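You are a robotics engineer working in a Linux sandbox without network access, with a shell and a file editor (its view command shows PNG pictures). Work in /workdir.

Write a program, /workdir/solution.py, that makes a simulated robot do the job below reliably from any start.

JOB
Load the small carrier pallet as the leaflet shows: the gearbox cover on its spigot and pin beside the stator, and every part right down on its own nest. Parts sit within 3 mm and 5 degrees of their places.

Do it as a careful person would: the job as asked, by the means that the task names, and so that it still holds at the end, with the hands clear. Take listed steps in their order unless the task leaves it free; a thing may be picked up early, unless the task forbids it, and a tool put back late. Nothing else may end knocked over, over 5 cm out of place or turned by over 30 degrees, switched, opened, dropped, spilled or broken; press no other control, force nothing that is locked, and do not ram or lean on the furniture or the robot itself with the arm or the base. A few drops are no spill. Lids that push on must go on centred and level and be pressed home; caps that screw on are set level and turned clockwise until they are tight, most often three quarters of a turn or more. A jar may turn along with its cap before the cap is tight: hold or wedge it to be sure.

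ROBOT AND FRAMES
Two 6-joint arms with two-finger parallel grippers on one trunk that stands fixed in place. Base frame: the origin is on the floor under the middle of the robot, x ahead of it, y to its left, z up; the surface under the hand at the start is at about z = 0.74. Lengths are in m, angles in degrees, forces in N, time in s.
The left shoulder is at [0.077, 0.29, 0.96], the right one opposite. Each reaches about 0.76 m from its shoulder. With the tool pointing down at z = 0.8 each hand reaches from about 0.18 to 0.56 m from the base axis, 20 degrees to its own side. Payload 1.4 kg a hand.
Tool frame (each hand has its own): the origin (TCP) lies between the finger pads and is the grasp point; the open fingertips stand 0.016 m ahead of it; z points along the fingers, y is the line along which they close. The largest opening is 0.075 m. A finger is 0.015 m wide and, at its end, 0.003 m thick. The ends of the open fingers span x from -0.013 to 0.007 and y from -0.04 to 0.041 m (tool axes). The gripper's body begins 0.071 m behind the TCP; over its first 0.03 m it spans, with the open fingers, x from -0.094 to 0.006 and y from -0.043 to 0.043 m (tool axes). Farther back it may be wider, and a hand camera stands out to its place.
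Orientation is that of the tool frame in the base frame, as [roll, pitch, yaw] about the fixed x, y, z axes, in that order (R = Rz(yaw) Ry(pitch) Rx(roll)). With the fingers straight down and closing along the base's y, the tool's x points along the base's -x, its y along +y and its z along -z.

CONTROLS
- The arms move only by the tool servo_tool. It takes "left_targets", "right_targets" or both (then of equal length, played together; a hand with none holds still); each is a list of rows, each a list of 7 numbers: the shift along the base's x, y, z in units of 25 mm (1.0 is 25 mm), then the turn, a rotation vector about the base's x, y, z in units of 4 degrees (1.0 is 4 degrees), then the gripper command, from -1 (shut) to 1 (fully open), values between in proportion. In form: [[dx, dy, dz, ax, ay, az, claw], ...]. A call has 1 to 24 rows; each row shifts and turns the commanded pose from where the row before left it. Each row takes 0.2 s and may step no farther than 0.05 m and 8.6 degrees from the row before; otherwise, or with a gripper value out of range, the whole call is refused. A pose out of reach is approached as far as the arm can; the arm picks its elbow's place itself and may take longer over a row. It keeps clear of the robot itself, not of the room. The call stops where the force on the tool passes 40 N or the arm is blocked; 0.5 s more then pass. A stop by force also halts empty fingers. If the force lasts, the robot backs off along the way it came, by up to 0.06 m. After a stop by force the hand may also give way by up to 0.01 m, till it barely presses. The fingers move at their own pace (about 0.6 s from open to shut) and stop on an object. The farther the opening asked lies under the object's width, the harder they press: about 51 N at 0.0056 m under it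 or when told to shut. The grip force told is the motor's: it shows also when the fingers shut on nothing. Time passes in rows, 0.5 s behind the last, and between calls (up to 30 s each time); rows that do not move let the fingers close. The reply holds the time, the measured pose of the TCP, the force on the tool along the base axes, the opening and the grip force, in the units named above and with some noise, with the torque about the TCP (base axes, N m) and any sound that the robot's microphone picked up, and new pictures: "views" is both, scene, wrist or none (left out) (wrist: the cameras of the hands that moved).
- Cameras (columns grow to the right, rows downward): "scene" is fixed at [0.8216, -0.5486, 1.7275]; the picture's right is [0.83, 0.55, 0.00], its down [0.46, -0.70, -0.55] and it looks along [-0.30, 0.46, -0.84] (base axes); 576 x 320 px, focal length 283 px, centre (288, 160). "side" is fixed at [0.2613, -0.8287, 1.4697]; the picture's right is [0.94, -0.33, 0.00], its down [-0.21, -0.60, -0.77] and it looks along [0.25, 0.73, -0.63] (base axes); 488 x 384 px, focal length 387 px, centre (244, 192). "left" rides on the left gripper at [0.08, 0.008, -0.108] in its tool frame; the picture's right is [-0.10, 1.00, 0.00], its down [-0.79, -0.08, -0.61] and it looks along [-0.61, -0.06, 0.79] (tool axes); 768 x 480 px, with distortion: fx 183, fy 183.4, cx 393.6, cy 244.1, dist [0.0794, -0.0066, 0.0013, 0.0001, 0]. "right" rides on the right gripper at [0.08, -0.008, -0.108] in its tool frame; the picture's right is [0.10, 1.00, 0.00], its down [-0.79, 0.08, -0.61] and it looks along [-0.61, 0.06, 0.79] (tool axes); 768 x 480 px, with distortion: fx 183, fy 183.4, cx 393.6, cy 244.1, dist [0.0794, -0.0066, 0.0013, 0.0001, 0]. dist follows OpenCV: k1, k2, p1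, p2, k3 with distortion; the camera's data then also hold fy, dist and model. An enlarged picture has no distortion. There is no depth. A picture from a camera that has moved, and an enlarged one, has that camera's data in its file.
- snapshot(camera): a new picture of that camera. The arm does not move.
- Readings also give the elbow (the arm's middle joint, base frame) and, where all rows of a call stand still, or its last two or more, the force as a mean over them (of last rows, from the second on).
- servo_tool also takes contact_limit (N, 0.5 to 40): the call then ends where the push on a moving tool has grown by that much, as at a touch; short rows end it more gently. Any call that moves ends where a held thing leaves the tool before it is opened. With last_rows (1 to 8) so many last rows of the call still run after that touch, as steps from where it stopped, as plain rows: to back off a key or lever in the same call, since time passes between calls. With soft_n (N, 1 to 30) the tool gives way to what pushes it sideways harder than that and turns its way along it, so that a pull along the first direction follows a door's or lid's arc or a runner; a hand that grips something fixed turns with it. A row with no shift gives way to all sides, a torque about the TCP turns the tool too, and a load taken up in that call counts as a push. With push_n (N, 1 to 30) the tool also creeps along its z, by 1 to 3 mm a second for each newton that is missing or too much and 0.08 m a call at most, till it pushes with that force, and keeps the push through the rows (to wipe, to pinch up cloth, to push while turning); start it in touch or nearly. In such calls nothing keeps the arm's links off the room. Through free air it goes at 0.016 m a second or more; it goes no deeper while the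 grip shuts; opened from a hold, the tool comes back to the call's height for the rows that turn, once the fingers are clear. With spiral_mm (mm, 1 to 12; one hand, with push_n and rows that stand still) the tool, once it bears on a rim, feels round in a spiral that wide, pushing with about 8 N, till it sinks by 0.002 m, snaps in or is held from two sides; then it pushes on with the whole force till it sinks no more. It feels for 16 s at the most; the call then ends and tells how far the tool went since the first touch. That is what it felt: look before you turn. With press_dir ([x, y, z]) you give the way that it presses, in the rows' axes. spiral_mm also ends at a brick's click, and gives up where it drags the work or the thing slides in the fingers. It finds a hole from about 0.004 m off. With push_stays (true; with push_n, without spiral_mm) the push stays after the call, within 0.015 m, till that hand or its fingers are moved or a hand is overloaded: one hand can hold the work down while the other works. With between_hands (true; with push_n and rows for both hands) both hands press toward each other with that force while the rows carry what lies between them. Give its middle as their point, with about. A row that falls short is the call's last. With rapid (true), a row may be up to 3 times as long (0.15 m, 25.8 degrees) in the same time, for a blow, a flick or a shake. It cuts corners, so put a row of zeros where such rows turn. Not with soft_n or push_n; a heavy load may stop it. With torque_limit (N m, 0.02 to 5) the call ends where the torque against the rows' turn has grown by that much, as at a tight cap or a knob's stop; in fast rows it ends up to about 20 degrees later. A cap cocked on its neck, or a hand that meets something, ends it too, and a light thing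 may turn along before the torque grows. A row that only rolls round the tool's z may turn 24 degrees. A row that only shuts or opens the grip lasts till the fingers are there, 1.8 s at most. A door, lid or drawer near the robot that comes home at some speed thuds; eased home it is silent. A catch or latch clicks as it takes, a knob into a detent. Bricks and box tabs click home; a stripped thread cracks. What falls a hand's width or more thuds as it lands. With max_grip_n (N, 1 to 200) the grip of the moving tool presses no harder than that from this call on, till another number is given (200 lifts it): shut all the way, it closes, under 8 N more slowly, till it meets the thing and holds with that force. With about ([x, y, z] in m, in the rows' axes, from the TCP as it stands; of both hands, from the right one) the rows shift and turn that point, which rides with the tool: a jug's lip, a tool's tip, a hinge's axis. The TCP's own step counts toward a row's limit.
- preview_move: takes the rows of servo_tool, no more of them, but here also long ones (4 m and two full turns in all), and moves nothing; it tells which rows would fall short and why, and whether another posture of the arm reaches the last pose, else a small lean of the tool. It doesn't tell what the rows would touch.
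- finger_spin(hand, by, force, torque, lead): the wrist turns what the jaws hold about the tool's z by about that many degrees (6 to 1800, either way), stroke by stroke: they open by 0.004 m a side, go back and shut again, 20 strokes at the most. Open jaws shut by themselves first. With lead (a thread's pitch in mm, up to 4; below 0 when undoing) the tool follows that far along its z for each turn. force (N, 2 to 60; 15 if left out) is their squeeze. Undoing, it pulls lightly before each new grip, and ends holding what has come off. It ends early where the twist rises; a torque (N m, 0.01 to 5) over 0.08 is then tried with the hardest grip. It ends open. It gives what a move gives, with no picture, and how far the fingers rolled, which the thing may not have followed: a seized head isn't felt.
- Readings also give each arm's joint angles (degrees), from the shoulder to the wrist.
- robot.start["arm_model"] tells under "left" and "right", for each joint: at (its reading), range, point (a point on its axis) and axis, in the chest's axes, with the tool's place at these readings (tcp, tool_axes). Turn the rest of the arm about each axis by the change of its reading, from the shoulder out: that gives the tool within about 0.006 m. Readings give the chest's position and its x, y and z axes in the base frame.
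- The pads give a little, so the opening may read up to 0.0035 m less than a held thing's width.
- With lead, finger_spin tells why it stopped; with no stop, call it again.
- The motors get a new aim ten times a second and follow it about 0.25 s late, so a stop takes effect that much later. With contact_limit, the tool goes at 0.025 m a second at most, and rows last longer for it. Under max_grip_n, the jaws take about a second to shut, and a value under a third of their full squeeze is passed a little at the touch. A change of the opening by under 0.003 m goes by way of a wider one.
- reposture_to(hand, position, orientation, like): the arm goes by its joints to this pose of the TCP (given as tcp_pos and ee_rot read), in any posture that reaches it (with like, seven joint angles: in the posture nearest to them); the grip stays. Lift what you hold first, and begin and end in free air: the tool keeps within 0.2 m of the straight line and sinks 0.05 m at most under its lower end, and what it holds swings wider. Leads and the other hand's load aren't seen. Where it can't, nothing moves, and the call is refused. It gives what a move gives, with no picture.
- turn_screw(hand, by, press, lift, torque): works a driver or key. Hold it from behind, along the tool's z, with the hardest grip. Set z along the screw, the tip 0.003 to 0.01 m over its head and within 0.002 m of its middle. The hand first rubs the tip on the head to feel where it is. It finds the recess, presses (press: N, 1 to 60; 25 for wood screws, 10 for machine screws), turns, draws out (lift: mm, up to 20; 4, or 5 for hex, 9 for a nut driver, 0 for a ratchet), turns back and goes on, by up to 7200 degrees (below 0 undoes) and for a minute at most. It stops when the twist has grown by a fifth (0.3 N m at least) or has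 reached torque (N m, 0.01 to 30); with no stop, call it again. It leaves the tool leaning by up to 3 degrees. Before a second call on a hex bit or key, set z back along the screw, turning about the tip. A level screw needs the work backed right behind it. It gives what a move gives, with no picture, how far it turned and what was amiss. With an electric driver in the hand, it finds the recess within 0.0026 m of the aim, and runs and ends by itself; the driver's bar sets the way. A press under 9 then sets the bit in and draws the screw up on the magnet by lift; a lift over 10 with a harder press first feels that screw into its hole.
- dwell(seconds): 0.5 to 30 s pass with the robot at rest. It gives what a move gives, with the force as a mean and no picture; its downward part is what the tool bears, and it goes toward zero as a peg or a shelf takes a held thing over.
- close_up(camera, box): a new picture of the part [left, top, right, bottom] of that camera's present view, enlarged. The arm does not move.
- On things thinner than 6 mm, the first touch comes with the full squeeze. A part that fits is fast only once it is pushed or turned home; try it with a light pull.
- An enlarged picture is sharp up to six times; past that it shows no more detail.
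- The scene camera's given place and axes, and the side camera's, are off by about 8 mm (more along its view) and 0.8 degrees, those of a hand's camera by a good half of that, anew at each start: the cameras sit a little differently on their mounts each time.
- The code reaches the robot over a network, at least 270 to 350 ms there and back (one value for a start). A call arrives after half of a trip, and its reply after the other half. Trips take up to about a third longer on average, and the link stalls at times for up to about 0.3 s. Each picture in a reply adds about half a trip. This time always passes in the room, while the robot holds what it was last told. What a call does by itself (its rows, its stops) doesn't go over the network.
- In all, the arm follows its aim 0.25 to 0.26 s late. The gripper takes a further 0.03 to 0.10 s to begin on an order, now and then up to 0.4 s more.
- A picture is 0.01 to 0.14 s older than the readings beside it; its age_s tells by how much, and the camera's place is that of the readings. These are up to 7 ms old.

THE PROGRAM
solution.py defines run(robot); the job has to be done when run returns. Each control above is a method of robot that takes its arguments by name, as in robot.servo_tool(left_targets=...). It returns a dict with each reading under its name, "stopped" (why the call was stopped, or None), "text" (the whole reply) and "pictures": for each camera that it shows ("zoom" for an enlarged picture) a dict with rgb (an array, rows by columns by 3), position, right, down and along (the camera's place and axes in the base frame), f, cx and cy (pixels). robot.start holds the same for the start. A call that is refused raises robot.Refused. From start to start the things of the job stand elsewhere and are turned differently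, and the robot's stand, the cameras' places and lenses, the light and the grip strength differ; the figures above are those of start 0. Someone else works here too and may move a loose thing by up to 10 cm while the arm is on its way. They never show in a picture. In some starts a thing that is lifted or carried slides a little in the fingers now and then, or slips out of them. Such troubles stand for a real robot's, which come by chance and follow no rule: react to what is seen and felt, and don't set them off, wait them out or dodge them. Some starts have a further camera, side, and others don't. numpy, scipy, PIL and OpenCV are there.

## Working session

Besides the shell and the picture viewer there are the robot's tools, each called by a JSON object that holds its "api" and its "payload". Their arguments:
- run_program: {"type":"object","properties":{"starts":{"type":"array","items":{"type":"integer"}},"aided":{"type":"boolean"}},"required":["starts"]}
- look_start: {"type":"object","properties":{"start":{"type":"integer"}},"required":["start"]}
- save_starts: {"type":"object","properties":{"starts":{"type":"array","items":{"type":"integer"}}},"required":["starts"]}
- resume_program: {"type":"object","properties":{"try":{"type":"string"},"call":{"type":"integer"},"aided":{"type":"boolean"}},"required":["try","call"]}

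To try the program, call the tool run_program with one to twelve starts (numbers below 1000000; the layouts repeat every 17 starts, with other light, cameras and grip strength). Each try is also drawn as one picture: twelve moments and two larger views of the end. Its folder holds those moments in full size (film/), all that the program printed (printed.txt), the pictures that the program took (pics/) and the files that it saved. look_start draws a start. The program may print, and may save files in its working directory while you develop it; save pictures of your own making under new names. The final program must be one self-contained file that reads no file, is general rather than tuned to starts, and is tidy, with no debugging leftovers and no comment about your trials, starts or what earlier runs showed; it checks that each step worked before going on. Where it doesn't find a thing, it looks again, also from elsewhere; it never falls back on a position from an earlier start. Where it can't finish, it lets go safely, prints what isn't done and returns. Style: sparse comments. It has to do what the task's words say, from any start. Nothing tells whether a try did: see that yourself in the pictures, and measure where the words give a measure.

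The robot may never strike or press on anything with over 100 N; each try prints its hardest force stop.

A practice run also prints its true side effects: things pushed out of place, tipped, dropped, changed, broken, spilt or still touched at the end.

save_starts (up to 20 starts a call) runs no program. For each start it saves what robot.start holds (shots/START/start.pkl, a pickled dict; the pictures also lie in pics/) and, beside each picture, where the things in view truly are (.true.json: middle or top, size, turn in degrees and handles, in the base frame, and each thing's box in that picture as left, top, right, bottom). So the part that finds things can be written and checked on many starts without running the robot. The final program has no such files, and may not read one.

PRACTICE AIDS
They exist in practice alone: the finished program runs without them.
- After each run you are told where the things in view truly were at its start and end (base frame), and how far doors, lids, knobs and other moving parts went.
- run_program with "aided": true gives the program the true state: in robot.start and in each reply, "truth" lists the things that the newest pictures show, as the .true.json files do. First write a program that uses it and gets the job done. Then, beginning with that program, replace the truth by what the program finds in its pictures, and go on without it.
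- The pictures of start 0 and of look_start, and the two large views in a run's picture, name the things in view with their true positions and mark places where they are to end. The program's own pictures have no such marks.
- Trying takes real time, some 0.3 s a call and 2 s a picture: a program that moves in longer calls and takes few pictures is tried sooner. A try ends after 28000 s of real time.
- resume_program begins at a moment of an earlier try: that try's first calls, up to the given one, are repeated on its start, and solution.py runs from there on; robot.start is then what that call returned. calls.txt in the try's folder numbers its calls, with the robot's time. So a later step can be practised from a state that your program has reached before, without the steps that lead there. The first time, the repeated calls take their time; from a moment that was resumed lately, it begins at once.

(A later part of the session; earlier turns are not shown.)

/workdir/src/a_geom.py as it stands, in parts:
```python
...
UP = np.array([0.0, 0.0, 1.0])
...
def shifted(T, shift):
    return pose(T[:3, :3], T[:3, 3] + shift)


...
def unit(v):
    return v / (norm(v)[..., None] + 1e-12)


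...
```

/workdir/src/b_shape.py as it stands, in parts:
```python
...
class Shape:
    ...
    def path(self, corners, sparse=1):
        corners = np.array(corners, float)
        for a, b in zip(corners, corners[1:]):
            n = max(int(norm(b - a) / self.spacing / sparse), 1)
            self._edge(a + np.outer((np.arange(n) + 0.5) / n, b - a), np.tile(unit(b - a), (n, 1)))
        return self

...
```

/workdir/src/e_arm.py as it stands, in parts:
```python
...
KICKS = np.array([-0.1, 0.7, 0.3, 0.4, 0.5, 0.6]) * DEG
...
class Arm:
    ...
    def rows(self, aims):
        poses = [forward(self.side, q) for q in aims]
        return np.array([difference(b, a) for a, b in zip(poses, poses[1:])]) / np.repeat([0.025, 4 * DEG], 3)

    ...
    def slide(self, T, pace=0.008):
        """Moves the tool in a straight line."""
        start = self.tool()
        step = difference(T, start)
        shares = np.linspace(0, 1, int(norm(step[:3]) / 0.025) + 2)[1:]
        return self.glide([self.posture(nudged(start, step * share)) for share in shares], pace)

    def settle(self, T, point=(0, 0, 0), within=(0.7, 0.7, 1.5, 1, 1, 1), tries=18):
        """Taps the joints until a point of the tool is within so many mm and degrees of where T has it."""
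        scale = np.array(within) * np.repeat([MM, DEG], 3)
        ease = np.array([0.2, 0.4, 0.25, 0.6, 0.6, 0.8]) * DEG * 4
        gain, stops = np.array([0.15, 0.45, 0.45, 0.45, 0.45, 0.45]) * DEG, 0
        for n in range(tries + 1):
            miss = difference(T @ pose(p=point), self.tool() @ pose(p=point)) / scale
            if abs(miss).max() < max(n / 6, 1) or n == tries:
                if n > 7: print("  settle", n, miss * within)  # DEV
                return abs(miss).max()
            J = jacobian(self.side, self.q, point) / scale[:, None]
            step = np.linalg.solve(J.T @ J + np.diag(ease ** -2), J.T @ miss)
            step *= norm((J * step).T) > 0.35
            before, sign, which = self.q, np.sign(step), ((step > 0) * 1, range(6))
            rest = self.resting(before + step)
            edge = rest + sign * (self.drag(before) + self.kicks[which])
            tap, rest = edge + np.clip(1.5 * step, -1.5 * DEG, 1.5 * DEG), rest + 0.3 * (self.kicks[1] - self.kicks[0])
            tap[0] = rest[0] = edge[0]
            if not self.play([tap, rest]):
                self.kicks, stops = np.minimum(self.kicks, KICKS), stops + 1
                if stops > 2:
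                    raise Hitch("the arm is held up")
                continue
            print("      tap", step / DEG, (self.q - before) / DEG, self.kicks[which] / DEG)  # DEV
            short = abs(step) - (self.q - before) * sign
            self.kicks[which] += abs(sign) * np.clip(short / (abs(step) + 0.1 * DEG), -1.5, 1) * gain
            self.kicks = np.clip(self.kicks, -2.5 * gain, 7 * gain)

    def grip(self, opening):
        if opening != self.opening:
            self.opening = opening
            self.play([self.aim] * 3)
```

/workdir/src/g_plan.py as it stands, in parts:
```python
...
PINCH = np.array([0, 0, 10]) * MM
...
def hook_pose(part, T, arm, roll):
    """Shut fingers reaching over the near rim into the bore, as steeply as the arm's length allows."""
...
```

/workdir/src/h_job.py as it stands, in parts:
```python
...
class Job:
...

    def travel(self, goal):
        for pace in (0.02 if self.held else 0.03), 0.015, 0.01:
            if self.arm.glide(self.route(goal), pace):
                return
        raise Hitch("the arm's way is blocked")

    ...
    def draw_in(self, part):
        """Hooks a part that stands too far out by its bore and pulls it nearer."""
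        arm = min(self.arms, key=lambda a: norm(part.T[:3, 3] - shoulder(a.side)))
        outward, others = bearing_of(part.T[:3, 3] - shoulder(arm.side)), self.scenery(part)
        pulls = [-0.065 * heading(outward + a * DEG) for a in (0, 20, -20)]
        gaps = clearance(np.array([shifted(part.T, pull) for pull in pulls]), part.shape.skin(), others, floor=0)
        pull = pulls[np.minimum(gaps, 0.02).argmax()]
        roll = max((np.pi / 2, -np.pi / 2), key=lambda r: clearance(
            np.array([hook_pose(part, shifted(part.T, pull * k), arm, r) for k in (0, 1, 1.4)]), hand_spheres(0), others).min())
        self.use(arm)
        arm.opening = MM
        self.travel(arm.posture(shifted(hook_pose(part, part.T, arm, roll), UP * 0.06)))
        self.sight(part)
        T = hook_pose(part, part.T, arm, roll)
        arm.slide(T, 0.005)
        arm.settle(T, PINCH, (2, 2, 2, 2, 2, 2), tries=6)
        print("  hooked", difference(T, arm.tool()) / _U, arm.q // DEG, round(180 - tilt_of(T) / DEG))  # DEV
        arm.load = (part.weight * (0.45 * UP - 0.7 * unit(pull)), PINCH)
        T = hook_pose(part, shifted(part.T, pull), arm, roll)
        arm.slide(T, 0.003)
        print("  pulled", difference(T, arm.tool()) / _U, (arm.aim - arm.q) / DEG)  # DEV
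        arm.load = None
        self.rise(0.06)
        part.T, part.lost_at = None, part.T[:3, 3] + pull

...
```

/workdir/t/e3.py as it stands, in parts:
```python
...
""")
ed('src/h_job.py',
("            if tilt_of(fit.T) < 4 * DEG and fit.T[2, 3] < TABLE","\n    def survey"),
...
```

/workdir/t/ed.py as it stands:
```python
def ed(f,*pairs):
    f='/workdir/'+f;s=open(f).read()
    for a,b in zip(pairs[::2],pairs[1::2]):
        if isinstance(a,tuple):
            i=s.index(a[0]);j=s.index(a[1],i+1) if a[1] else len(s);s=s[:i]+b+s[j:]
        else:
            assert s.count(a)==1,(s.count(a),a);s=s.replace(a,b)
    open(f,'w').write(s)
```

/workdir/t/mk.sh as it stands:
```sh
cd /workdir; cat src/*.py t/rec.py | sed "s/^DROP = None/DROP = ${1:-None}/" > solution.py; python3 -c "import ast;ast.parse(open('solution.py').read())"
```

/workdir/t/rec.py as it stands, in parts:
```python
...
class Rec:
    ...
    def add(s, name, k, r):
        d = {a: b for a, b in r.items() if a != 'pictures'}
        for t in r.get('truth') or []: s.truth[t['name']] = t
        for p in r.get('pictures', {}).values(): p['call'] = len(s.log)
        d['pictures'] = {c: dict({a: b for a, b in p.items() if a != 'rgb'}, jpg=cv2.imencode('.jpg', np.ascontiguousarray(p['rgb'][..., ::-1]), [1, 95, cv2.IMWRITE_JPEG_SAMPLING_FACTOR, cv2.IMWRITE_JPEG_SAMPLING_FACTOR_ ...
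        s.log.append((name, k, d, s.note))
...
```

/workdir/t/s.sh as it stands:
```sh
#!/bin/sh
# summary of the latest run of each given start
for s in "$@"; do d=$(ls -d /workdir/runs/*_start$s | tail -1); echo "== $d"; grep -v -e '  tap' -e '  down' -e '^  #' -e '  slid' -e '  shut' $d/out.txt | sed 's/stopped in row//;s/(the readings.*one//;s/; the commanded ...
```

{"api": "run_program", "payload": {"starts": [204,205,206,207,208,213,214,215,216,217,218,220]}}

```text
start 204: the program ran to its end; ended at 891 s after 430 calls; force stops 1, the hardest at 40 N; side effects: none; picture: runs/039_start204/film.png
truly, at the start (base frame, m): small gearbox cover middle [0.705, 0.401, 0.763], turned -121.0 degrees; small wound stator middle [0.763, -0.279, 0.762], turned -50.0 degrees; small end shield middle [0.516, 0.432, 0.756], turned 89.0 degrees; small drive gear middle [0.354, -0.143, 0.753], turned 139.0 degrees; pinion shaft middle [0.469, -0.273, 0.77], turned -132.0 degrees; finished rotor middle [0.376, -0.295, 0.782], turned 0.0 degrees; wide sealed bearing middle [0.392, -0.439, 0.747], turned -6.0 degrees; narrow sealed bearing middle [0.468, -0.395, 0.745], turned -79.0 degrees; small carrier pallet middle [0.57, 0.05, 0.766], turned -90.0 degrees
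truly, at the end (base frame, m): small gearbox cover middle [0.64, 0.134, 0.801], turned -90.0 degrees; small wound stator middle [0.639, -0.055, 0.789], turned -89.0 degrees; small end shield middle [0.496, 0.168, 0.79], turned -90.0 degrees; small drive gear middle [0.518, 0.058, 0.783], turned 165.0 degrees; pinion shaft middle [0.454, 0.058, 0.794], turned -93.0 degrees; finished rotor middle [0.486, -0.02, 0.806], turned 31.0 degrees; wide sealed bearing middle [0.52, -0.098, 0.777], turned 41.0 degrees; narrow sealed bearing middle [0.456, -0.098, 0.775], turned -38.0 degrees
narrow bearing m0.79 n204 [ 0.   0.2 -0.4 -0.2  0.4  0. ]
The pallet is loaded.

start 205: the program ran to its end; ended at 815 s after 417 calls; force stops 0; side effects: none; picture: runs/039_start205/film.png
truly, at the start (base frame, m): small gearbox cover middle [0.618, 0.379, 0.763], turned 104.0 degrees; small wound stator middle [0.743, -0.457, 0.762], turned -121.0 degrees; small end shield middle [0.322, 0.156, 0.756], turned 155.0 degrees; small drive gear middle [0.302, -0.239, 0.753], turned -60.0 degrees; pinion shaft middle [0.451, -0.306, 0.77], turned -169.0 degrees; finished rotor middle [0.299, -0.386, 0.782], turned 121.0 degrees; wide sealed bearing middle [0.384, -0.419, 0.747], turned 50.0 degrees; narrow sealed bearing middle [0.458, -0.424, 0.745], turned -124.0 degrees; small carrier pallet middle [0.57, -0.05, 0.766], turned -90.0 degrees
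truly, at the end (base frame, m): small gearbox cover middle [0.64, 0.033, 0.801], turned -90.0 degrees; small wound stator middle [0.639, -0.155, 0.789], turned -90.0 degrees; small end shield middle [0.496, 0.068, 0.79], turned -90.0 degrees; small drive gear middle [0.518, -0.042, 0.783], turned -63.0 degrees; pinion shaft middle [0.454, -0.042, 0.794], turned -137.0 degrees; finished rotor middle [0.486, -0.12, 0.806], turned 178.0 degrees; wide sealed bearing middle [0.52, -0.198, 0.777], turned 86.0 degrees; narrow sealed bearing middle [0.456, -0.198, 0.775], turned -92.0 degrees
narrow bearing m0.77 n204 [ 0.1  0.4 -0.6 -0.3  0.6  0. ]
The pallet is loaded.

start 206: the program ran to its end; ended at 1111 s after 554 calls; force stops 1, the hardest at 40 N; side effects: none; picture: runs/039_start206/film.png
truly, at the start (base frame, m): small gearbox cover middle [0.752, 0.369, 0.763], turned 27.0 degrees; small wound stator middle [0.794, -0.38, 0.762], turned -121.0 degrees; small end shield middle [0.468, 0.305, 0.756], turned 155.0 degrees; small drive gear middle [0.349, -0.207, 0.753], turned 139.0 degrees; pinion shaft middle [0.454, -0.443, 0.77], turned -102.0 degrees; finished rotor middle [0.408, -0.055, 0.782], turned 164.0 degrees; wide sealed bearing middle [0.496, -0.266, 0.747], turned -143.0 degrees; narrow sealed bearing middle [0.516, -0.377, 0.745], turned 120.0 degrees; small carrier pallet middle [0.62, 0.0, 0.766], turned -90.0 degrees
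truly, at the end (base frame, m): small gearbox cover middle [0.69, 0.083, 0.801], turned -90.0 degrees; small wound stator middle [0.689, -0.104, 0.789], turned -89.0 degrees; small end shield middle [0.546, 0.118, 0.79], turned -90.0 degrees; small drive gear middle [0.568, 0.008, 0.783], turned 147.0 degrees; pinion shaft middle [0.504, 0.008, 0.794], turned -49.0 degrees; finished rotor middle [0.536, -0.07, 0.806], turned 163.0 degrees; wide sealed bearing middle [0.57, -0.148, 0.777], turned -133.0 degrees; narrow sealed bearing middle [0.506, -0.148, 0.775], turned 148.0 degrees
narrow bearing m0.80 n204 [ 0.1  0.8 -0.4 -0.4  0.3  0. ]
The pallet is loaded.

start 207: the program ran to its end; ended at 935 s after 488 calls; force stops 0; side effects: none; picture: runs/039_start207/film.png
truly, at the start (base frame, m): small gearbox cover middle [0.691, 0.372, 0.763], turned -20.0 degrees; small wound stator middle [0.746, -0.344, 0.762], turned -17.0 degrees; small end shield middle [0.484, 0.449, 0.756], turned 78.0 degrees; small drive gear middle [0.451, -0.288, 0.753], turned -41.0 degrees; pinion shaft middle [0.34, -0.387, 0.781], turned 93.0 degrees; finished rotor middle [0.561, -0.176, 0.768], turned -4.0 degrees; wide sealed bearing middle [0.332, -0.175, 0.747], turned 102.0 degrees; narrow sealed bearing middle [0.33, -0.398, 0.745], turned 51.0 degrees; small carrier pallet middle [0.57, 0.05, 0.766], turned -90.0 degrees
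truly, at the end (base frame, m): small gearbox cover middle [0.64, 0.133, 0.801], turned -90.0 degrees; small wound stator middle [0.639, -0.055, 0.789], turned -89.0 degrees; small end shield middle [0.495, 0.168, 0.79], turned -90.0 degrees; small drive gear middle [0.518, 0.058, 0.783], turned -1.0 degrees; pinion shaft middle [0.454, 0.058, 0.794], turned 165.0 degrees; finished rotor middle [0.486, -0.02, 0.806], turned -90.0 degrees; wide sealed bearing middle [0.52, -0.098, 0.777], turned 102.0 degrees; narrow sealed bearing middle [0.456, -0.098, 0.775], turned 87.0 degrees
narrow bearing m0.78 n201 [-0.3  0.7 -0.4 -0.1  0.5 -0. ]
The pallet is loaded.

start 208: the program ran to its end; ended at 826 s after 421 calls; force stops 0; side effects: none; picture: runs/039_start208/film.png
truly, at the start (base frame, m): small gearbox cover middle [0.258, 0.832, 0.763], turned -178.0 degrees; small wound stator middle [0.643, 0.279, 0.762], turned -50.0 degrees; small end shield middle [0.079, 0.647, 0.756], turned -131.0 degrees; small drive gear middle [0.296, 0.135, 0.753], turned 68.0 degrees; pinion shaft middle [0.709, 0.138, 0.77], turned 57.0 degrees; finished rotor middle [0.521, 0.244, 0.782], turned 130.0 degrees; wide sealed bearing middle [0.45, -0.009, 0.747], turned -37.0 degrees; narrow sealed bearing middle [0.409, 0.087, 0.745], turned 115.0 degrees; small carrier pallet middle [0.368, 0.438, 0.766], turned -45.0 degrees; pallet leaflet middle [0.565, 0.631, 0.873], turned -42.0 degrees
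truly, at the end (base frame, m): small gearbox cover middle [0.359, 0.547, 0.801], turned -45.0 degrees; small wound stator middle [0.491, 0.413, 0.789], turned -43.0 degrees; small end shield middle [0.232, 0.469, 0.79], turned -45.0 degrees; small drive gear middle [0.325, 0.407, 0.783], turned 125.0 degrees; pinion shaft middle [0.28, 0.362, 0.794], turned 148.0 degrees; finished rotor middle [0.358, 0.33, 0.806], turned 170.0 degrees; wide sealed bearing middle [0.437, 0.298, 0.777], turned 79.0 degrees; narrow sealed bearing middle [0.392, 0.253, 0.775], turned 114.0 degrees; small carrier pallet middle [0.368, 0.438, 0.766], turned -45.0 degrees; pallet leaflet middle [0.565, 0.631, 0.873], turned -42.0 degrees
0 check shield m0.67 n366 [ 0.7 -0.   0.5  1.1 -0.1 -0.1]
The pallet is loaded.

start 213: the program ran to its end; ended at 963 s after 491 calls; force stops 0; side effects: none; picture: runs/039_start213/film.png
truly, at the start (base frame, m): small gearbox cover middle [0.625, 0.557, 0.763], turned 81.0 degrees; small wound stator middle [0.776, -0.168, 0.762], turned -171.0 degrees; small end shield middle [0.38, 0.478, 0.756], turned -170.0 degrees; small drive gear middle [0.333, 0.002, 0.753], turned -44.0 degrees; pinion shaft middle [0.501, -0.325, 0.77], turned 54.0 degrees; finished rotor middle [0.574, -0.37, 0.782], turned -95.0 degrees; wide sealed bearing middle [0.31, -0.305, 0.747], turned 119.0 degrees; narrow sealed bearing middle [0.444, -0.272, 0.745], turned -89.0 degrees; small carrier pallet middle [0.57, 0.15, 0.766], turned -90.0 degrees
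truly, at the end (base frame, m): small gearbox cover middle [0.64, 0.233, 0.801], turned -90.0 degrees; small wound stator middle [0.638, 0.046, 0.789], turned -90.0 degrees; small end shield middle [0.495, 0.268, 0.79], turned -90.0 degrees; small drive gear middle [0.518, 0.158, 0.783], turned -14.0 degrees; pinion shaft middle [0.454, 0.158, 0.794], turned 109.0 degrees; finished rotor middle [0.486, 0.08, 0.806], turned -46.0 degrees; wide sealed bearing middle [0.52, 0.002, 0.777], turned -167.0 degrees; narrow sealed bearing middle [0.456, 0.002, 0.775], turned -56.0 degrees
0 check pinion m0.64 n183 [ 0.2  0.8  0.1 -0.1 -0.1 -0.2]
The pallet is loaded.

start 214: the program ran to its end; ended at 799 s after 424 calls; force stops 1, the hardest at 40 N; side effects: none; picture: runs/039_start214/film.png
truly, at the start (base frame, m): small gearbox cover middle [0.764, 0.447, 0.763], turned -27.0 degrees; small wound stator middle [0.747, -0.336, 0.762], turned -35.0 degrees; small end shield middle [0.413, 0.392, 0.756], turned 118.0 degrees; small drive gear middle [0.527, -0.141, 0.753], turned 166.0 degrees; pinion shaft middle [0.246, -0.186, 0.77], turned 132.0 degrees; finished rotor middle [0.611, -0.157, 0.782], turned 13.0 degrees; wide sealed bearing middle [0.464, -0.295, 0.747], turned -98.0 degrees; narrow sealed bearing middle [0.39, -0.335, 0.745], turned 33.0 degrees; small carrier pallet middle [0.57, 0.1, 0.766], turned -90.0 degrees
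truly, at the end (base frame, m): small gearbox cover middle [0.64, 0.183, 0.801], turned -90.0 degrees; small wound stator middle [0.639, -0.005, 0.789], turned -91.0 degrees; small end shield middle [0.496, 0.218, 0.79], turned -90.0 degrees; small drive gear middle [0.518, 0.108, 0.783], turned 132.0 degrees; pinion shaft middle [0.454, 0.108, 0.794], turned -174.0 degrees; finished rotor middle [0.486, 0.03, 0.806], turned 32.0 degrees; wide sealed bearing middle [0.52, -0.048, 0.777], turned -69.0 degrees; narrow sealed bearing middle [0.456, -0.048, 0.775], turned 73.0 degrees
3 check pinion m0.63 n184 [ 1.   0.2  0.1  0.2  0.  -0.3]
The pallet is loaded.

start 215: the program ran to its end; ended at 702 s after 360 calls; force stops 0; side effects: none; picture: runs/039_start215/film.png
truly, at the start (base frame, m): small gearbox cover middle [0.623, 0.415, 0.763], turned -105.0 degrees; small wound stator middle [0.662, -0.33, 0.762], turned -93.0 degrees; small end shield middle [0.348, 0.305, 0.756], turned -140.0 degrees; small drive gear middle [0.323, -0.286, 0.753], turned -86.0 degrees; pinion shaft middle [0.389, -0.409, 0.77], turned 176.0 degrees; finished rotor middle [0.366, -0.162, 0.782], turned -56.0 degrees; wide sealed bearing middle [0.417, -0.285, 0.747], turned -39.0 degrees; narrow sealed bearing middle [0.435, -0.482, 0.745], turned 128.0 degrees; small carrier pallet middle [0.57, 0.0, 0.766], turned -90.0 degrees
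truly, at the end (base frame, m): small gearbox cover middle [0.64, 0.083, 0.801], turned -90.0 degrees; small wound stator middle [0.638, -0.105, 0.789], turned -89.0 degrees; small end shield middle [0.496, 0.118, 0.79], turned -90.0 degrees; small drive gear middle [0.518, 0.008, 0.783], turned -91.0 degrees; pinion shaft middle [0.454, 0.008, 0.794], turned -132.0 degrees; finished rotor middle [0.486, -0.07, 0.806], turned -40.0 degrees; wide sealed bearing middle [0.52, -0.148, 0.777], turned -23.0 degrees; narrow sealed bearing middle [0.456, -0.148, 0.775], turned 169.0 degrees
narrow bearing m0.75 n204 [ 0.2  0.3 -0.5 -0.1  0.7  0. ]
The pallet is loaded.

start 216: the program ran to its end; ended at 843 s after 447 calls; force stops 0; side effects: none; picture: runs/039_start216/film.png
truly, at the start (base frame, m): small gearbox cover middle [0.766, 0.403, 0.763], turned -13.0 degrees; small wound stator middle [0.647, -0.331, 0.762], turned -16.0 degrees; small end shield middle [0.501, 0.391, 0.756], turned 59.0 degrees; small drive gear middle [0.317, -0.12, 0.753], turned 159.0 degrees; pinion shaft middle [0.443, -0.344, 0.77], turned 83.0 degrees; finished rotor middle [0.548, -0.18, 0.782], turned -91.0 degrees; wide sealed bearing middle [0.469, -0.42, 0.747], turned -128.0 degrees; narrow sealed bearing middle [0.388, -0.457, 0.745], turned -121.0 degrees; small carrier pallet middle [0.57, 0.05, 0.766], turned -90.0 degrees
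truly, at the end (base frame, m): small gearbox cover middle [0.64, 0.134, 0.801], turned -90.0 degrees; small wound stator middle [0.639, -0.055, 0.789], turned -89.0 degrees; small end shield middle [0.496, 0.168, 0.79], turned -90.0 degrees; small drive gear middle [0.518, 0.058, 0.783], turned -170.0 degrees; pinion shaft middle [0.454, 0.058, 0.794], turned 130.0 degrees; finished rotor middle [0.486, -0.02, 0.806], turned -125.0 degrees; wide sealed bearing middle [0.52, -0.098, 0.777], turned -84.0 degrees; narrow sealed bearing middle [0.456, -0.098, 0.775], turned -75.0 degrees
narrow bearing m0.76 n205 [-0.2  0.5 -0.6 -0.2  0.5  0. ]
The pallet is loaded.

start 217: the program ran to its end; ended at 949 s after 504 calls; force stops 0; side effects: none; picture: runs/039_start217/film.png
truly, at the start (base frame, m): small gearbox cover middle [0.774, 0.434, 0.763], turned 35.0 degrees; small wound stator middle [0.787, -0.33, 0.762], turned -144.0 degrees; small end shield middle [0.499, 0.376, 0.756], turned -52.0 degrees; small drive gear middle [0.5, -0.262, 0.753], turned 154.0 degrees; pinion shaft middle [0.39, -0.056, 0.77], turned 153.0 degrees; finished rotor middle [0.402, -0.36, 0.782], turned -21.0 degrees; wide sealed bearing middle [0.54, -0.488, 0.747], turned 148.0 degrees; narrow sealed bearing middle [0.374, -0.266, 0.745], turned -46.0 degrees; small carrier pallet middle [0.62, 0.05, 0.766], turned -90.0 degrees
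truly, at the end (base frame, m): small gearbox cover middle [0.69, 0.134, 0.801], turned -90.0 degrees; small wound stator middle [0.69, -0.055, 0.789], turned -90.0 degrees; small end shield middle [0.546, 0.168, 0.79], turned -90.0 degrees; small drive gear middle [0.568, 0.058, 0.783], turned -176.0 degrees; pinion shaft middle [0.504, 0.058, 0.794], turned 172.0 degrees; finished rotor middle [0.536, -0.02, 0.806], turned 14.0 degrees; wide sealed bearing middle [0.57, -0.098, 0.777], turned -167.0 degrees; narrow sealed bearing middle [0.506, -0.098, 0.775], turned -27.0 degrees
2 check pinion m0.56 n182 [ 0.5  0.1  0.3 -0.2  0.5  0.2]
The pallet is loaded.

start 218: the program ran to its end; ended at 802 s after 428 calls; force stops 0; side effects: none; picture: runs/039_start218/film.png
truly, at the start (base frame, m): small gearbox cover middle [0.617, 0.448, 0.763], turned -93.0 degrees; small wound stator middle [0.726, -0.249, 0.762], turned 116.0 degrees; small end shield middle [0.322, 0.384, 0.756], turned 82.0 degrees; small drive gear middle [0.354, -0.192, 0.753], turned 16.0 degrees; pinion shaft middle [0.292, -0.324, 0.77], turned -59.0 degrees; finished rotor middle [0.587, -0.186, 0.782], turned -171.0 degrees; wide sealed bearing middle [0.297, 0.015, 0.747], turned -100.0 degrees; narrow sealed bearing middle [0.377, -0.291, 0.745], turned -2.0 degrees; small carrier pallet middle [0.57, 0.1, 0.766], turned -90.0 degrees
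truly, at the end (base frame, m): small gearbox cover middle [0.64, 0.184, 0.801], turned -90.0 degrees; small wound stator middle [0.638, -0.004, 0.789], turned -89.0 degrees; small end shield middle [0.495, 0.218, 0.79], turned -90.0 degrees; small drive gear middle [0.518, 0.108, 0.783], turned 53.0 degrees; pinion shaft middle [0.454, 0.108, 0.794], turned 40.0 degrees; finished rotor middle [0.486, 0.03, 0.806], turned -150.0 degrees; wide sealed bearing middle [0.52, -0.048, 0.777], turned -125.0 degrees; narrow sealed bearing middle [0.456, -0.048, 0.775], turned 4.0 degrees
7 check pinion m0.69 n184 [ 0.5 -0.1  0.2 -0.3  0.2  0.1]
The pallet is loaded.

start 220: the program ran to its end; ended at 910 s after 473 calls; force stops 0; side effects: none; picture: runs/039_start220/film.png
truly, at the start (base frame, m): small gearbox cover middle [0.735, 0.467, 0.763], turned 128.0 degrees; small wound stator middle [0.71, -0.239, 0.762], turned -32.0 degrees; small end shield middle [0.384, 0.41, 0.756], turned -32.0 degrees; small drive gear middle [0.354, -0.118, 0.753], turned 84.0 degrees; pinion shaft middle [0.447, -0.345, 0.77], turned -66.0 degrees; finished rotor middle [0.374, -0.422, 0.782], turned 140.0 degrees; wide sealed bearing middle [0.319, 0.022, 0.747], turned 84.0 degrees; narrow sealed bearing middle [0.46, -0.428, 0.745], turned -78.0 degrees; small carrier pallet middle [0.57, 0.1, 0.766], turned -90.0 degrees
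truly, at the end (base frame, m): small gearbox cover middle [0.64, 0.183, 0.801], turned -90.0 degrees; small wound stator middle [0.638, -0.005, 0.789], turned -89.0 degrees; small end shield middle [0.496, 0.218, 0.79], turned -90.0 degrees; small drive gear middle [0.518, 0.108, 0.783], turned 119.0 degrees; pinion shaft middle [0.454, 0.108, 0.794], turned -14.0 degrees; finished rotor middle [0.486, 0.03, 0.806], turned -161.0 degrees; wide sealed bearing middle [0.52, -0.048, 0.777], turned 63.0 degrees; narrow sealed bearing middle [0.456, -0.048, 0.775], turned -28.0 degrees
2 check pinion m0.75 n183 [ 1.1  2.  -0.  -0.  -0.1 -0.2]
The pallet is loaded.
```

```bash
cd /workdir; N=60 t/s.sh 204 205 206 207 208 213 214 215 216 217 218 220 | grep -v -e '^plan' -e '^cpu' -e adrift | cut -c1-130; for s in 204 205 206 207 208 213 214 215 216 217 218 220; do echo $s $(grep -c '^plan' runs/039_start$s/out.txt) $(grep ' check ' runs/039_start$s/out.txt | tail -n +9 | cut -d' ' -f5 | tr '\n' ' '); done; grep ' check ' runs/039_start204/out.txt
```

```text
== /workdir/runs/039_start204
STOP  2 (right hand): the force on the tool passed its limit at 40 N  [-2.3 76.7 47.6 5.1 -1.3 89.3]
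  hooked [-3.6 -0 -7.9 -0.2 0.5 -0.1] [-3 77 46 7 -2 89.] 51
  pulled [-3.8 -2 -7.4 0.1 1 -0.6] [-0.2 1.3 1.7 5.3 0.6 -0.5]
  settle 10 [-1.8 -0.4 0.8 0.1 0.2 0.2]
  settle 8 [-0.9 -0.5 -1.4 -0.4 1 -0.1]
The pallet is loaded.
== /workdir/runs/039_start205
cover: it is not where it was
STOP None [13.1 9 151.5 -0.2 -7 -20.6]
The pallet is loaded.
== /workdir/runs/039_start206
  settle 8 [0.5 0.2 0.6 0 -0.4 0 ]
cover: the fingers did not close on it
cover: it is not where it was
  hooked [-3.6 0 -8.5 0.7 4.4 -0.2] [-11 79 49 -14 -4 84.] 58
  pulled [-9.1 0 -7 0.4 2.3 -0 ] [-0.2 0.8 1.7 7.2 0.2 -1.1]
STOP  2 (right hand): the force on the tool passed its limit at 40 N  [-10.3 73.2 49 10.2 -2.3 83.1]
  hooked [-3.6 0.4 -3.5 -0 1.1 -0 ] [-11 74 47 11 -3 83.] 44
  pulled [-4.5 -1.3 -4.7 0.8 1.3 -0.6] [-0.8 1.4 0.6 6.2 1.3 -0.4]
  settle 10 [-0.3 0.2 -1.6 -0.1 -0.4 0.2]
  settle 11 [-1.8 -0.5 1.3 0.2 -1.3 -0 ]
  settle 11 [1 0.4 -0.5 -0.2 0.8 -0 ]
  settle 8 [0.5 -0.1 -0.6 -0.2 0.2 -0 ]
The pallet is loaded.
== /workdir/runs/039_start207
  settle 10 [2.2 1 4.2 0.1 -0.3 0.1]
  settle 10 [0.7 -0.4 -0.2 -0.1 -0.2 -0 ]
The pallet is loaded.
== /workdir/runs/039_start208
stator: it is not where it was
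STOP  10 (left hand): the held thing left the tool [-39.9 57.5 58.2 50.7 -0.2 -0.8]
wide bearing: it slipped out of the fingers
The pallet is loaded.
== /workdir/runs/039_start213
  hooked [-3 -1.1 -6.4 -0.5 1.8 0.1] [14 78 48 -4 1 -89.] 54
  pulled [-5.4 -1.2 -8.1 -0.2 1.4 -0 ] [-0 1.3 1.5 6 -0.3 1 ]
STOP None [4 12.3 152.7 -3.4 16 39.1]
The pallet is loaded.
== /workdir/runs/039_start214
  settle 8 [-0.2 -0.3 1.4 -0.2 0.1 0.1]
STOP  2 (right hand): the force on the tool passed its limit at 40 N  [-0 38.6 107.9 15.4 -0.2 3.6]
The pallet is loaded.
== /workdir/runs/039_start215
  settle 10 [0.7 0.3 0.4 -0 -0 0.1]
  settle 9 [0.1 -0.2 0.6 0.1 -0.4 -0.3]
The pallet is loaded.
== /workdir/runs/039_start216
STOP  16 (left hand): the held thing left the tool [6.1 35.4 95.1 43.8 -3.7 -29.4]
shield: it slipped out of the fingers
The pallet is loaded.
== /workdir/runs/039_start217
  settle 11 [1.2 -0.8 -0.9 -0 -0.3 -0.1]
  hooked [-3.6 1.2 -7.5 0.1 2.7 -0.5] [-7 77 48 -4 -3 89.] 53
  pulled [-4 0.6 -7.4 0.1 1.1 -0.4] [0.1 1.4 1.4 5.7 0.5 -0.5]
  settle 9 [1.8 1.3 1.5 0.2 -1 0.1]
  settle 10 [-0.8 -1.1 -0.2 -0.1 0.2 -0 ]
  settle 9 [0 1.4 -0.1 0.3 0.1 -0 ]
The pallet is loaded.
== /workdir/runs/039_start218
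  settle 8 [0.9 -0.1 0.3 0 0.2 -0.1]
  settle 8 [-0.3 -0.1 0.5 -0 -0.1 -0.1]
The pallet is loaded.
== /workdir/runs/039_start220
  settle 8 [-0.5 -0.3 -0.2 0.1 0.3 -0.1]
The pallet is loaded.
204 9 narrow
205 10 narrow
206 13 narrow
207 10 narrow
208 10 shield
213 10
214 9
215 8 narrow
216 10 narrow
217 10
218 9
220 10
  #427 check cover m0.57 n526 [-2.2 0.8 2.6 -0. -0.1 0.3]
  #427 check stator m0.77 n534 [-0. 0.9 2. 0. -0. 0.2]
  #427 check gear m0.71 n204 [0.1 -0.6 0.1 0.4 -0.1 -0. ]
  #427 check rotor m0.80 n196 [0.1 -0.3 -0. 0.1 0.3 -0. ]
  #427 check shield m0.62 n377 [-0.4 -0.9 2.4 1.3 -0.3 -0.3]
  #427 check wide bearing m0.77 n274 [-0.1 -0.3 0.1 0.1 0.1 -0. ]
  #427 check narrow bearing m0.72 n26 [0.1 -0.3 0. -0. 0.1 0. ]
  #427 check pinion m0.66 n185 [0.3 -0.7 0. -0.1 0.1 -0.2]
  #429 check narrow bearing m0.79 n204 [0. 0.2 -0.4 -0.2 0.4 0. ]
```

```bash
cd /workdir; grep -B14 -A6 'passed its limit' runs/039_start214/out.txt | cut -c1-140; echo; grep -B12 -A6 'did not close' runs/039_start206/out.txt | grep -v tap | cut -c1-140; grep -B3 -A3 'STOP None' runs/039_start205/out.txt | cut -c1-140
```

```text
   down 1 [0.6 -0.3 2.3 -0.1 0.3 0.1]
      tap [-0. 0.3 0.2 -0.3 -0.1 0. ] [0. 0. 0. -0.1 -0. -0. ] [-0. 1.6 0.7 1.2 0.5 0.6]
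   down 2 [0.7 -0.1 2.1 -0. 0.2 0.1]
  #302 pallet m0.64 n216 [-0.3 -0.1 0.2 -0. 0. -0. ]
  #303 sight shield m0.58 n330 [-0.3 -0. 0.2 0.2 -0.1 0. ]
plan wide bearing 3.0/2.8 here 0.9 right tilt 20 [0. 47.] [-49. -148. 30. 30.] [0. 37. 107. 16. -1. 4.] [27. 58. 60. 43. -2. 2.]
  #307 sight wide bearing m0.84 n253 [-0.3 -2.7 -1. -0.2 0.2 0. ]
      tap [-0. 0.5 0.1 -0. 0.2 0. ] [0. 0.2 0.7 -0. 0.3 0. ] [0. -0. 0.4 2.3 0.4 0. ]
      tap [-0. 0.2 -0.1 -0.5 0. 0. ] [0. -0. -0.1 -1.7 -0. 0. ] [0. 0.2 0.2 2.3 0.4 0. ]
      tap [-0. 0.3 0.1 0.8 0. 0. ] [0. 0. 0. 1. 0.1 0.1] [0. 0.5 -0.3 0.3 0.4 0. ]
  #312 sight wide bearing m0.80 n271 [0.1 0.8 0.2 -0. -0. -0. ]
  slid [-2.1 0.1 -4. -0. 0.6 -0.1]
      tap [0. 0.6 0. -0. 0. 0. ] [0. 0.9 -0. 0. 0. 0. ] [0. 0.8 0.3 1.6 0.4 0. ]
      tap [0. -0.3 -0. 0.1 0. 0. ] [0. -2.1 0. 0.1 0. -0. ] [0. 2.6 0.3 0.2 0.4 0. ]
STOP stopped in row 2 (right hand): the force on the tool passed its limit at 40 N (the readings are from after the stop); the commanded pos
      tap [0. -0.5 0. 0.9 0. 0. ] [0. -0.7 -0. 0.9 0. -0. ] [-0.1 0.7 0.3 0.3 0.4 0. ]
  shut [-0.8 -0.2 -1.2 -0. 0.2 -0.2] 45.6
  #321 held w45.6 wide bearing m0.76 n209 [0.4 0.5 -0.1 -0. 0.1 0. ]
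  #323 held w45.6 wide bearing m0.70 n215 [0.1 0. -0.1 -0. -0. -0. ]
  #324 pallet m0.67 n593 [0. -0. -0.1 -0. 0. 0. ]
      tap [0.1 1. 0.2 -0.4 -0. 0. ] [0.1 1.2 0.8 -0.6 0. -0. ] [-0.1 0.6 -0.1 0.4 0.4 0. ]

   down 1 [1. 0.8 0.6 0.1 -0.1 0.1]
  #90 sight cover m0.50 n490 [1. 0.1 -0.7 -0.3 -0.2 0.1]
plan cover 4.4/3.2 here 1.1 left tilt 50 [0. 40.] [69. 105. 38. 0.] [-2. 58. 70. 16. -38. -38.] [-16. 62. 56. 13. 7. 7.]
  #93 sight cover m0.53 n470 [-1.1 -8.7 0.5 -0. -0.2 0. ]
  #97 sight cover m0.52 n529 [0.3 -1.2 1.1 0.2 -0.6 -0.1]
  slid [-2.2 -0.4 -6.8 0.3 0.5 -0.2]
  shut [-0.9 0.5 -0.8 0.2 -0.2 -0. ] 0.0
cover: the fingers did not close on it
plan cover 6.2/3.3 here 1.1 left tilt 55 [0. 40.] [69. 105. 38. 0.] [-1. 51. 89. -11. -25. -18.] [-12. 64. 54. 12. 27. 22.]
  #105 sight cover m0.32 n547 [6.6 16.6 -0.7 -0.8 1.5 -4.4]
cover: it is not where it was
  #108 pallet m0.71 n738 [-0.1 0.1 0.1 0.1 0. 0. ]
  #110 seek 0.64 cover m0.64 n641 [0.2 -0.1 0.1 -0.1 -0.2 0. ]
plan cover 6.2/3.5 here 1.3 left tilt 55 [0. 40.] [69. 105. 38. 0.] [-3. 67. 52. 30. -49. -51.] [-20. 59. 64. 3. -12. -8.]
  slid [-4.1 -1.9 -4. -0.1 0.7 0. ]
      tap [-0.1 0.7 0.3 -0. 0. -0. ] [-0.2 1.2 0.4 0. 0. -0. ] [0.1 1.1 0.4 2.8 0.6 0.6]
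      tap [-0. -0.4 -0. -0.3 -0.2 -0. ] [0. -2.4 -0. -1.7 -0.2 0.1] [0. 2.5 0.8 2.8 0.6 0.6]
STOP None [13.1 9. 151.5 -0.2 -7. -20.6]
      tap [-0. -0.5 -0.4 -0.4 -0.3 0.5] [0. -0.9 -0.8 -0.3 -0.5 0.5] [-0.1 0.7 0.3 0.4 0.5 0.6]
      tap [-0. 0.4 0.2 0.3 0.2 -0. ] [0. 0.4 0.3 0.4 0.1 0. ] [-0.1 0.7 0.3 0.3 0.4 0.6]
  shut [0.7 0. 0. 0.1 -0.2 0. ] 29.3
```

```bash
cd /workdir; cat > t/an44.py <<'E'
import glob,re,numpy as np,sys
K=np.array([-0.1,0.7,0.3,0.4,0.5,0.6]);rows=[]
for f in sorted(glob.glob('runs/%s_start*/out.txt'%sys.argv[1])):
    seen=set();nheld=0;down=False
    for l in open(f):
        if l.startswith('plan'): seen=set();nheld=0
        if ' held ' in l:
            nheld+=1
            if nheld==2: seen=set()
        if l.strip().startswith('tap'):
            s,a,k=[np.array(x.split(),float) for x in re.findall(r'\[([^\]]*)\]',l)]
            for j in range(6):
                if abs(s[j])>0.05 and not down:
                    key=(j,s[j]>0);rows.append((j,s[j]>0,key not in seen,k[j]-K[j],(a[j]-s[j])*np.sign(s[j]),a[j]*np.sign(s[j])));seen.add(key)
        down=l.strip().startswith('down')
R=np.array(rows,float)
for j in (1,2,3,4):
  for d in (0,1):
    for first in (1,0):
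      o=[]
      for lo,hi in ((-9,-.3),(-.3,.3),(.3,.9),(.9,1.5),(1.5,9)):
        m=(R[:,0]==j)&(R[:,1]==d)&(R[:,2]==first)&(R[:,3]>lo)&(R[:,3]<=hi)
        o.append('n%3d %5.2f %4.1f'%(m.sum(),np.median(R[m,4]),R[m,4].max()) if m.any() else ' '*15)
      print(j,'+' if d else '-','first' if first else 'later',' | '.join(o))
E
python3 t/an44.py 039
```

```text
1 - first n 12 -0.20  0.5 | n 74 -0.10  1.0 | n 49  0.20  1.4 | n 18  0.55  1.3 | n 16  0.95  2.0
1 - later n 14 -0.20  0.2 | n 76 -0.10  1.4 | n 99 -0.20  0.9 | n 44 -0.10  1.5 | n 18 -0.05  1.4
1 + first n 65  0.00  0.7 | n130  0.25  1.1 | n 24  0.65  2.1 | n  5  1.00  1.3 | n  2  1.40  1.8
1 + later n130 -0.20  1.2 | n288 -0.10  1.0 | n 78  0.00  1.7 | n 16 -0.10  3.0 | n  2 -0.15 -0.1
2 - first n 68 -0.10  0.3 | n 60  0.00  3.9 | n 14  0.35  0.9 | n  1  0.20  0.2 |                
2 - later n 94 -0.10  2.1 | n 80 -0.10  1.3 | n 30 -0.05  4.4 | n 16  0.05  2.5 | n  4  0.20  0.5
2 + first n103 -0.10  1.7 | n 73  0.10  1.8 | n 17  0.30  1.3 |                 |                
2 + later n166 -0.10  1.8 | n130  0.00  2.2 | n 32  0.05  2.1 | n  4  0.75  1.2 |                
3 - first n 34 -0.05  1.0 | n 83  0.00  0.8 | n 37  0.10  0.9 | n 23  0.60  1.3 | n 22  0.80  1.4
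3 - later n 95 -0.10  1.1 | n138 -0.10  0.9 | n107 -0.10  1.2 | n 71 -0.10  0.8 | n 63 -0.10  1.5
3 + first n 61 -0.20  0.9 | n 75  0.10  1.9 | n  9  0.30  1.6 | n  3  1.30  2.4 | n  1  0.70  0.7
3 + later n113 -0.10  1.0 | n 98  0.00  1.7 | n 28  0.00  2.2 | n  4 -1.10 -0.9 | n  1 -2.40 -2.4
4 - first n 24 -0.10  0.4 | n 75  0.00  0.2 | n  8  0.10  0.6 |                 |                
4 - later n 15 -0.10  0.2 | n 49  0.00  0.3 | n 12  0.00  0.1 |                 |                
4 + first n 29 -0.10  0.2 | n 74  0.00  0.7 | n 15  0.10  0.4 | n  1  0.60  0.6 |                
4 + later n 13  0.00  0.2 | n 35  0.00  0.2 | n 25 -0.10  0.3 | n  2  0.15  0.2 |                
```

```bash
cd /workdir; for s in 204 206 213 217; do grep -B7 hooked runs/039_start$s/out.txt | cut -c1-125; done
```

```text
  #106 sight stator m0.80 n493 [3.1 -3.9 -1.8 -0.2 0.2 -0.5]
STOP stopped in row 2 (right hand): the force on the tool passed its limit at 40 N (the readings are from after the stop); th
      tap [-0.1 0.5 0.3 1.1 0. -0. ] [-0.2 -0.5 2.1 -1.5 -0.2 0. ] [-0.1 0.7 0.3 0.4 0.5 0.6]
      tap [0. 0.5 0. 0.6 0. 0. ] [0. 0.1 -0.1 -0.3 -0. -0. ] [-0.2 1.1 0.3 0.8 0.5 0.6]
      tap [0. 0.4 0. 0.8 0. 0. ] [0. 0.8 -2.8 2.4 -0.1 0. ] [-0.2 1.4 0.3 1.3 0.5 0.6]
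      tap [-0. 0.4 0.3 1.2 -0. -0. ] [0. 0.6 -1.7 2. -0.1 0. ] [-0.2 1. -0.4 0.6 0.5 0.6]
      tap [-0. 0.3 0.3 1. -0. -0. ] [0. -0.5 0.9 -0. 0. -0. ] [-0.2 0.7 0.1 0.3 0.5 0.6]
  hooked [-3.6 -0. -7.9 -0.2 0.5 -0.1] [-3. 77. 46. 7. -2. 89.] 51
  #165 sight stator m0.71 n538 [1.4 -4.1 -1.6 -0. 0.4 -0.7]
      tap [-0.2 0.6 0.1 0.3 0.3 0. ] [-0.2 -0.1 0.1 -0. 0. -0. ] [-0.1 0.7 0.3 0.4 0.5 0.6]
      tap [-0.1 0.7 0.1 0.3 0. 0. ] [-0.1 0.3 -0.3 -0.1 -0.2 -0. ] [-0.1 1.1 0.4 0.8 0.5 0.6]
      tap [-0. 0.5 0.1 0.5 0. 0. ] [0. 0. -0.7 0.3 -0. -0. ] [-0.1 1.4 0.8 1.2 0.5 0.6]
      tap [-0. 0.7 0.3 0.8 -0. 0. ] [0. 0.1 1.5 -2.6 -0.1 0.2] [-0.1 1.7 1.3 1.3 0.5 0.6]
      tap [-0.1 0.3 0.2 1.2 0. 0. ] [-0. -0.3 2.2 -3.6 -0.1 0. ] [-0.1 2.1 0.6 1.8 0.5 0.6]
      tap [-0. 0.2 0.1 1.8 0.2 0. ] [-0. 0.1 0.3 -0.6 -0. 0. ] [-0.1 2.5 -0.1 2.2 0.8 0.6]
  hooked [-3.6 0. -8.5 0.7 4.4 -0.2] [-11. 79. 49. -14. -4. 84.] 58
--
  #183 sight stator m0.72 n506 [2.5 4.5 -1.1 -0.1 0.3 0.1]
STOP stopped in row 2 (right hand): the force on the tool passed its limit at 40 N (the readings are from after the stop); th
      tap [-0. 0.4 0.2 1.1 -0. -0. ] [0. 0.2 -1. 1. -0. 0. ] [-0.1 0.7 -0.4 0.4 0.5 0.6]
      tap [-0. 0.5 0.3 1.1 -0. -0. ] [0. 0.5 -0.9 0.5 -0. -0. ] [-0.1 0.9 0. 0.4 0.5 0.6]
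      tap [-0. 0.4 0.3 1.5 -0. -0. ] [0. 0.2 0.4 0.5 -0.1 0.1] [-0.1 0.9 0.5 0.7 0.5 0.6]
      tap [-0. 0.1 0.1 0.7 -0. -0. ] [-0. -0. 0.5 -0.7 -0.1 0. ] [-0.1 1. 0.4 0.9 0.5 0.6]
      tap [-0. -0. 0.2 0.9 0. -0. ] [0. 0. -0.1 0. 0. 0. ] [-0.1 0.7 -0.2 1.4 0.5 0.6]
  hooked [-3.6 0.4 -3.5 -0. 1.1 -0. ] [-11. 74. 47. 11. -3. 83.] 44
  #130 sight stator m0.73 n510 [1.7 -6.3 -2.4 0.1 0.3 -0.4]
      tap [-0.2 0.9 0.1 0. 0. -0. ] [-0.2 0.5 -0. -0.2 -0. 0. ] [-0.1 0.7 0.3 0.4 0.5 0.6]
      tap [-0. 0.4 0.1 0.3 0. -0. ] [0. -0. 0. 0. -0. -0.] [-0.1 0.9 0.6 0.4 0.5 0.6]
      tap [-0. 0.5 0.1 0.2 0. -0. ] [0. 0. -0. -0. -0. -0.] [-0.1 1.2 0.8 0.7 0.5 0.6]
      tap [-0. 0.4 0.1 0.3 0. -0. ] [0. 0. 0.8 -1.6 0.1 0. ] [-0.1 1.6 1. 1. 0.5 0.6]
      tap [-0. 0.3 0.1 0.7 -0. -0. ] [0. 0. 0.2 -0.6 -0. -0. ] [-0.1 2. 0.4 1.5 0.5 0.6]
      tap [-0. 0.2 0.1 0.9 -0. -0. ] [0. 0. 0. -0. 0. 0.] [-0.1 2.3 0.2 1.9 0.5 0.6]
  hooked [-3. -1.1 -6.4 -0.5 1.8 0.1] [14. 78. 48. -4. 1. -89.] 54
  #140 sight stator m0.79 n499 [2.1 -3.1 -0.7 0. 0.1 -0.4]
      tap [-0.1 0.7 0. -0.3 0. 0. ] [-0. 0.1 0.3 -0.7 0. -0.1] [-0.1 0.7 0.3 0.4 0.5 0.6]
      tap [-0.1 0.5 0. -0. 0. 0. ] [-0. 0.1 -0.2 0. 0. 0. ] [-0. 1. 0.3 -0.1 0.5 0.6]
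      tap [-0.1 0.5 0. 0. 0. 0. ] [-0.1 0.5 -0.7 -0.1 -0.2 -0.1] [0. 1.3 0.3 -0.1 0.5 0.6]
      tap [-0.1 0.2 0.2 0.6 -0. 0. ] [-0.3 -0. -1.7 1.1 -0. -0. ] [0. 1.3 0.3 0.4 0.5 0.6]
      tap [0.1 0.7 0.4 1.2 -0.5 0. ] [0. -0.2 2.5 -2.4 -0.8 0.1] [-0.1 1.7 0.8 0.1 0.5 0.6]
      tap [0.1 0.3 0.1 0.8 0. 0. ] [0. -0.1 1. -1.8 -0. 0. ] [-0. 2.1 0.1 0.6 0.2 0.6]
  hooked [-3.6 1.2 -7.5 0.1 2.7 -0.5] [-7. 77. 48. -4. -3. 89.] 53
```

```bash
cd /workdir; cat src/*.py | grep -v '# DEV$' > t/final_v2.py; python3 - <<'E'
import sys;sys.path.insert(0,'t')
from ed import ed
ed('src/h_job.py',"""    def travel(self, goal):
""","""    def travel(self, goal):
        self.arm.calm()
""","""        T = hook_pose(part, part.T, arm, roll)
        arm.slide(T, 0.005)
        arm.settle(T, PINCH, (2, 2, 2, 2, 2, 2), tries=6)
""","""        T = shifted(hook_pose(part, part.T, arm, roll), 0.004 * (UP - unit(pull)))
        arm.slide(T, 0.005)
        arm.settle(T, PINCH, (2, 2, 3, 2, 2, 2), tries=3)
""")
ed('src/e_arm.py',"""                self.kicks, stops = np.minimum(self.kicks, KICKS), stops + 1
""","""                self.calm()
                stops += 1
""","""    def grip(self, opening):
""","""    def calm(self):
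        \"\"\"Forgets the harder taps that one posture needed, since they overshoot in another.\"\"\"
        self.kicks = np.minimum(self.kicks, KICKS)

    def grip(self, opening):
""")
E
sh t/mk.sh
```

```text
(no output)
```

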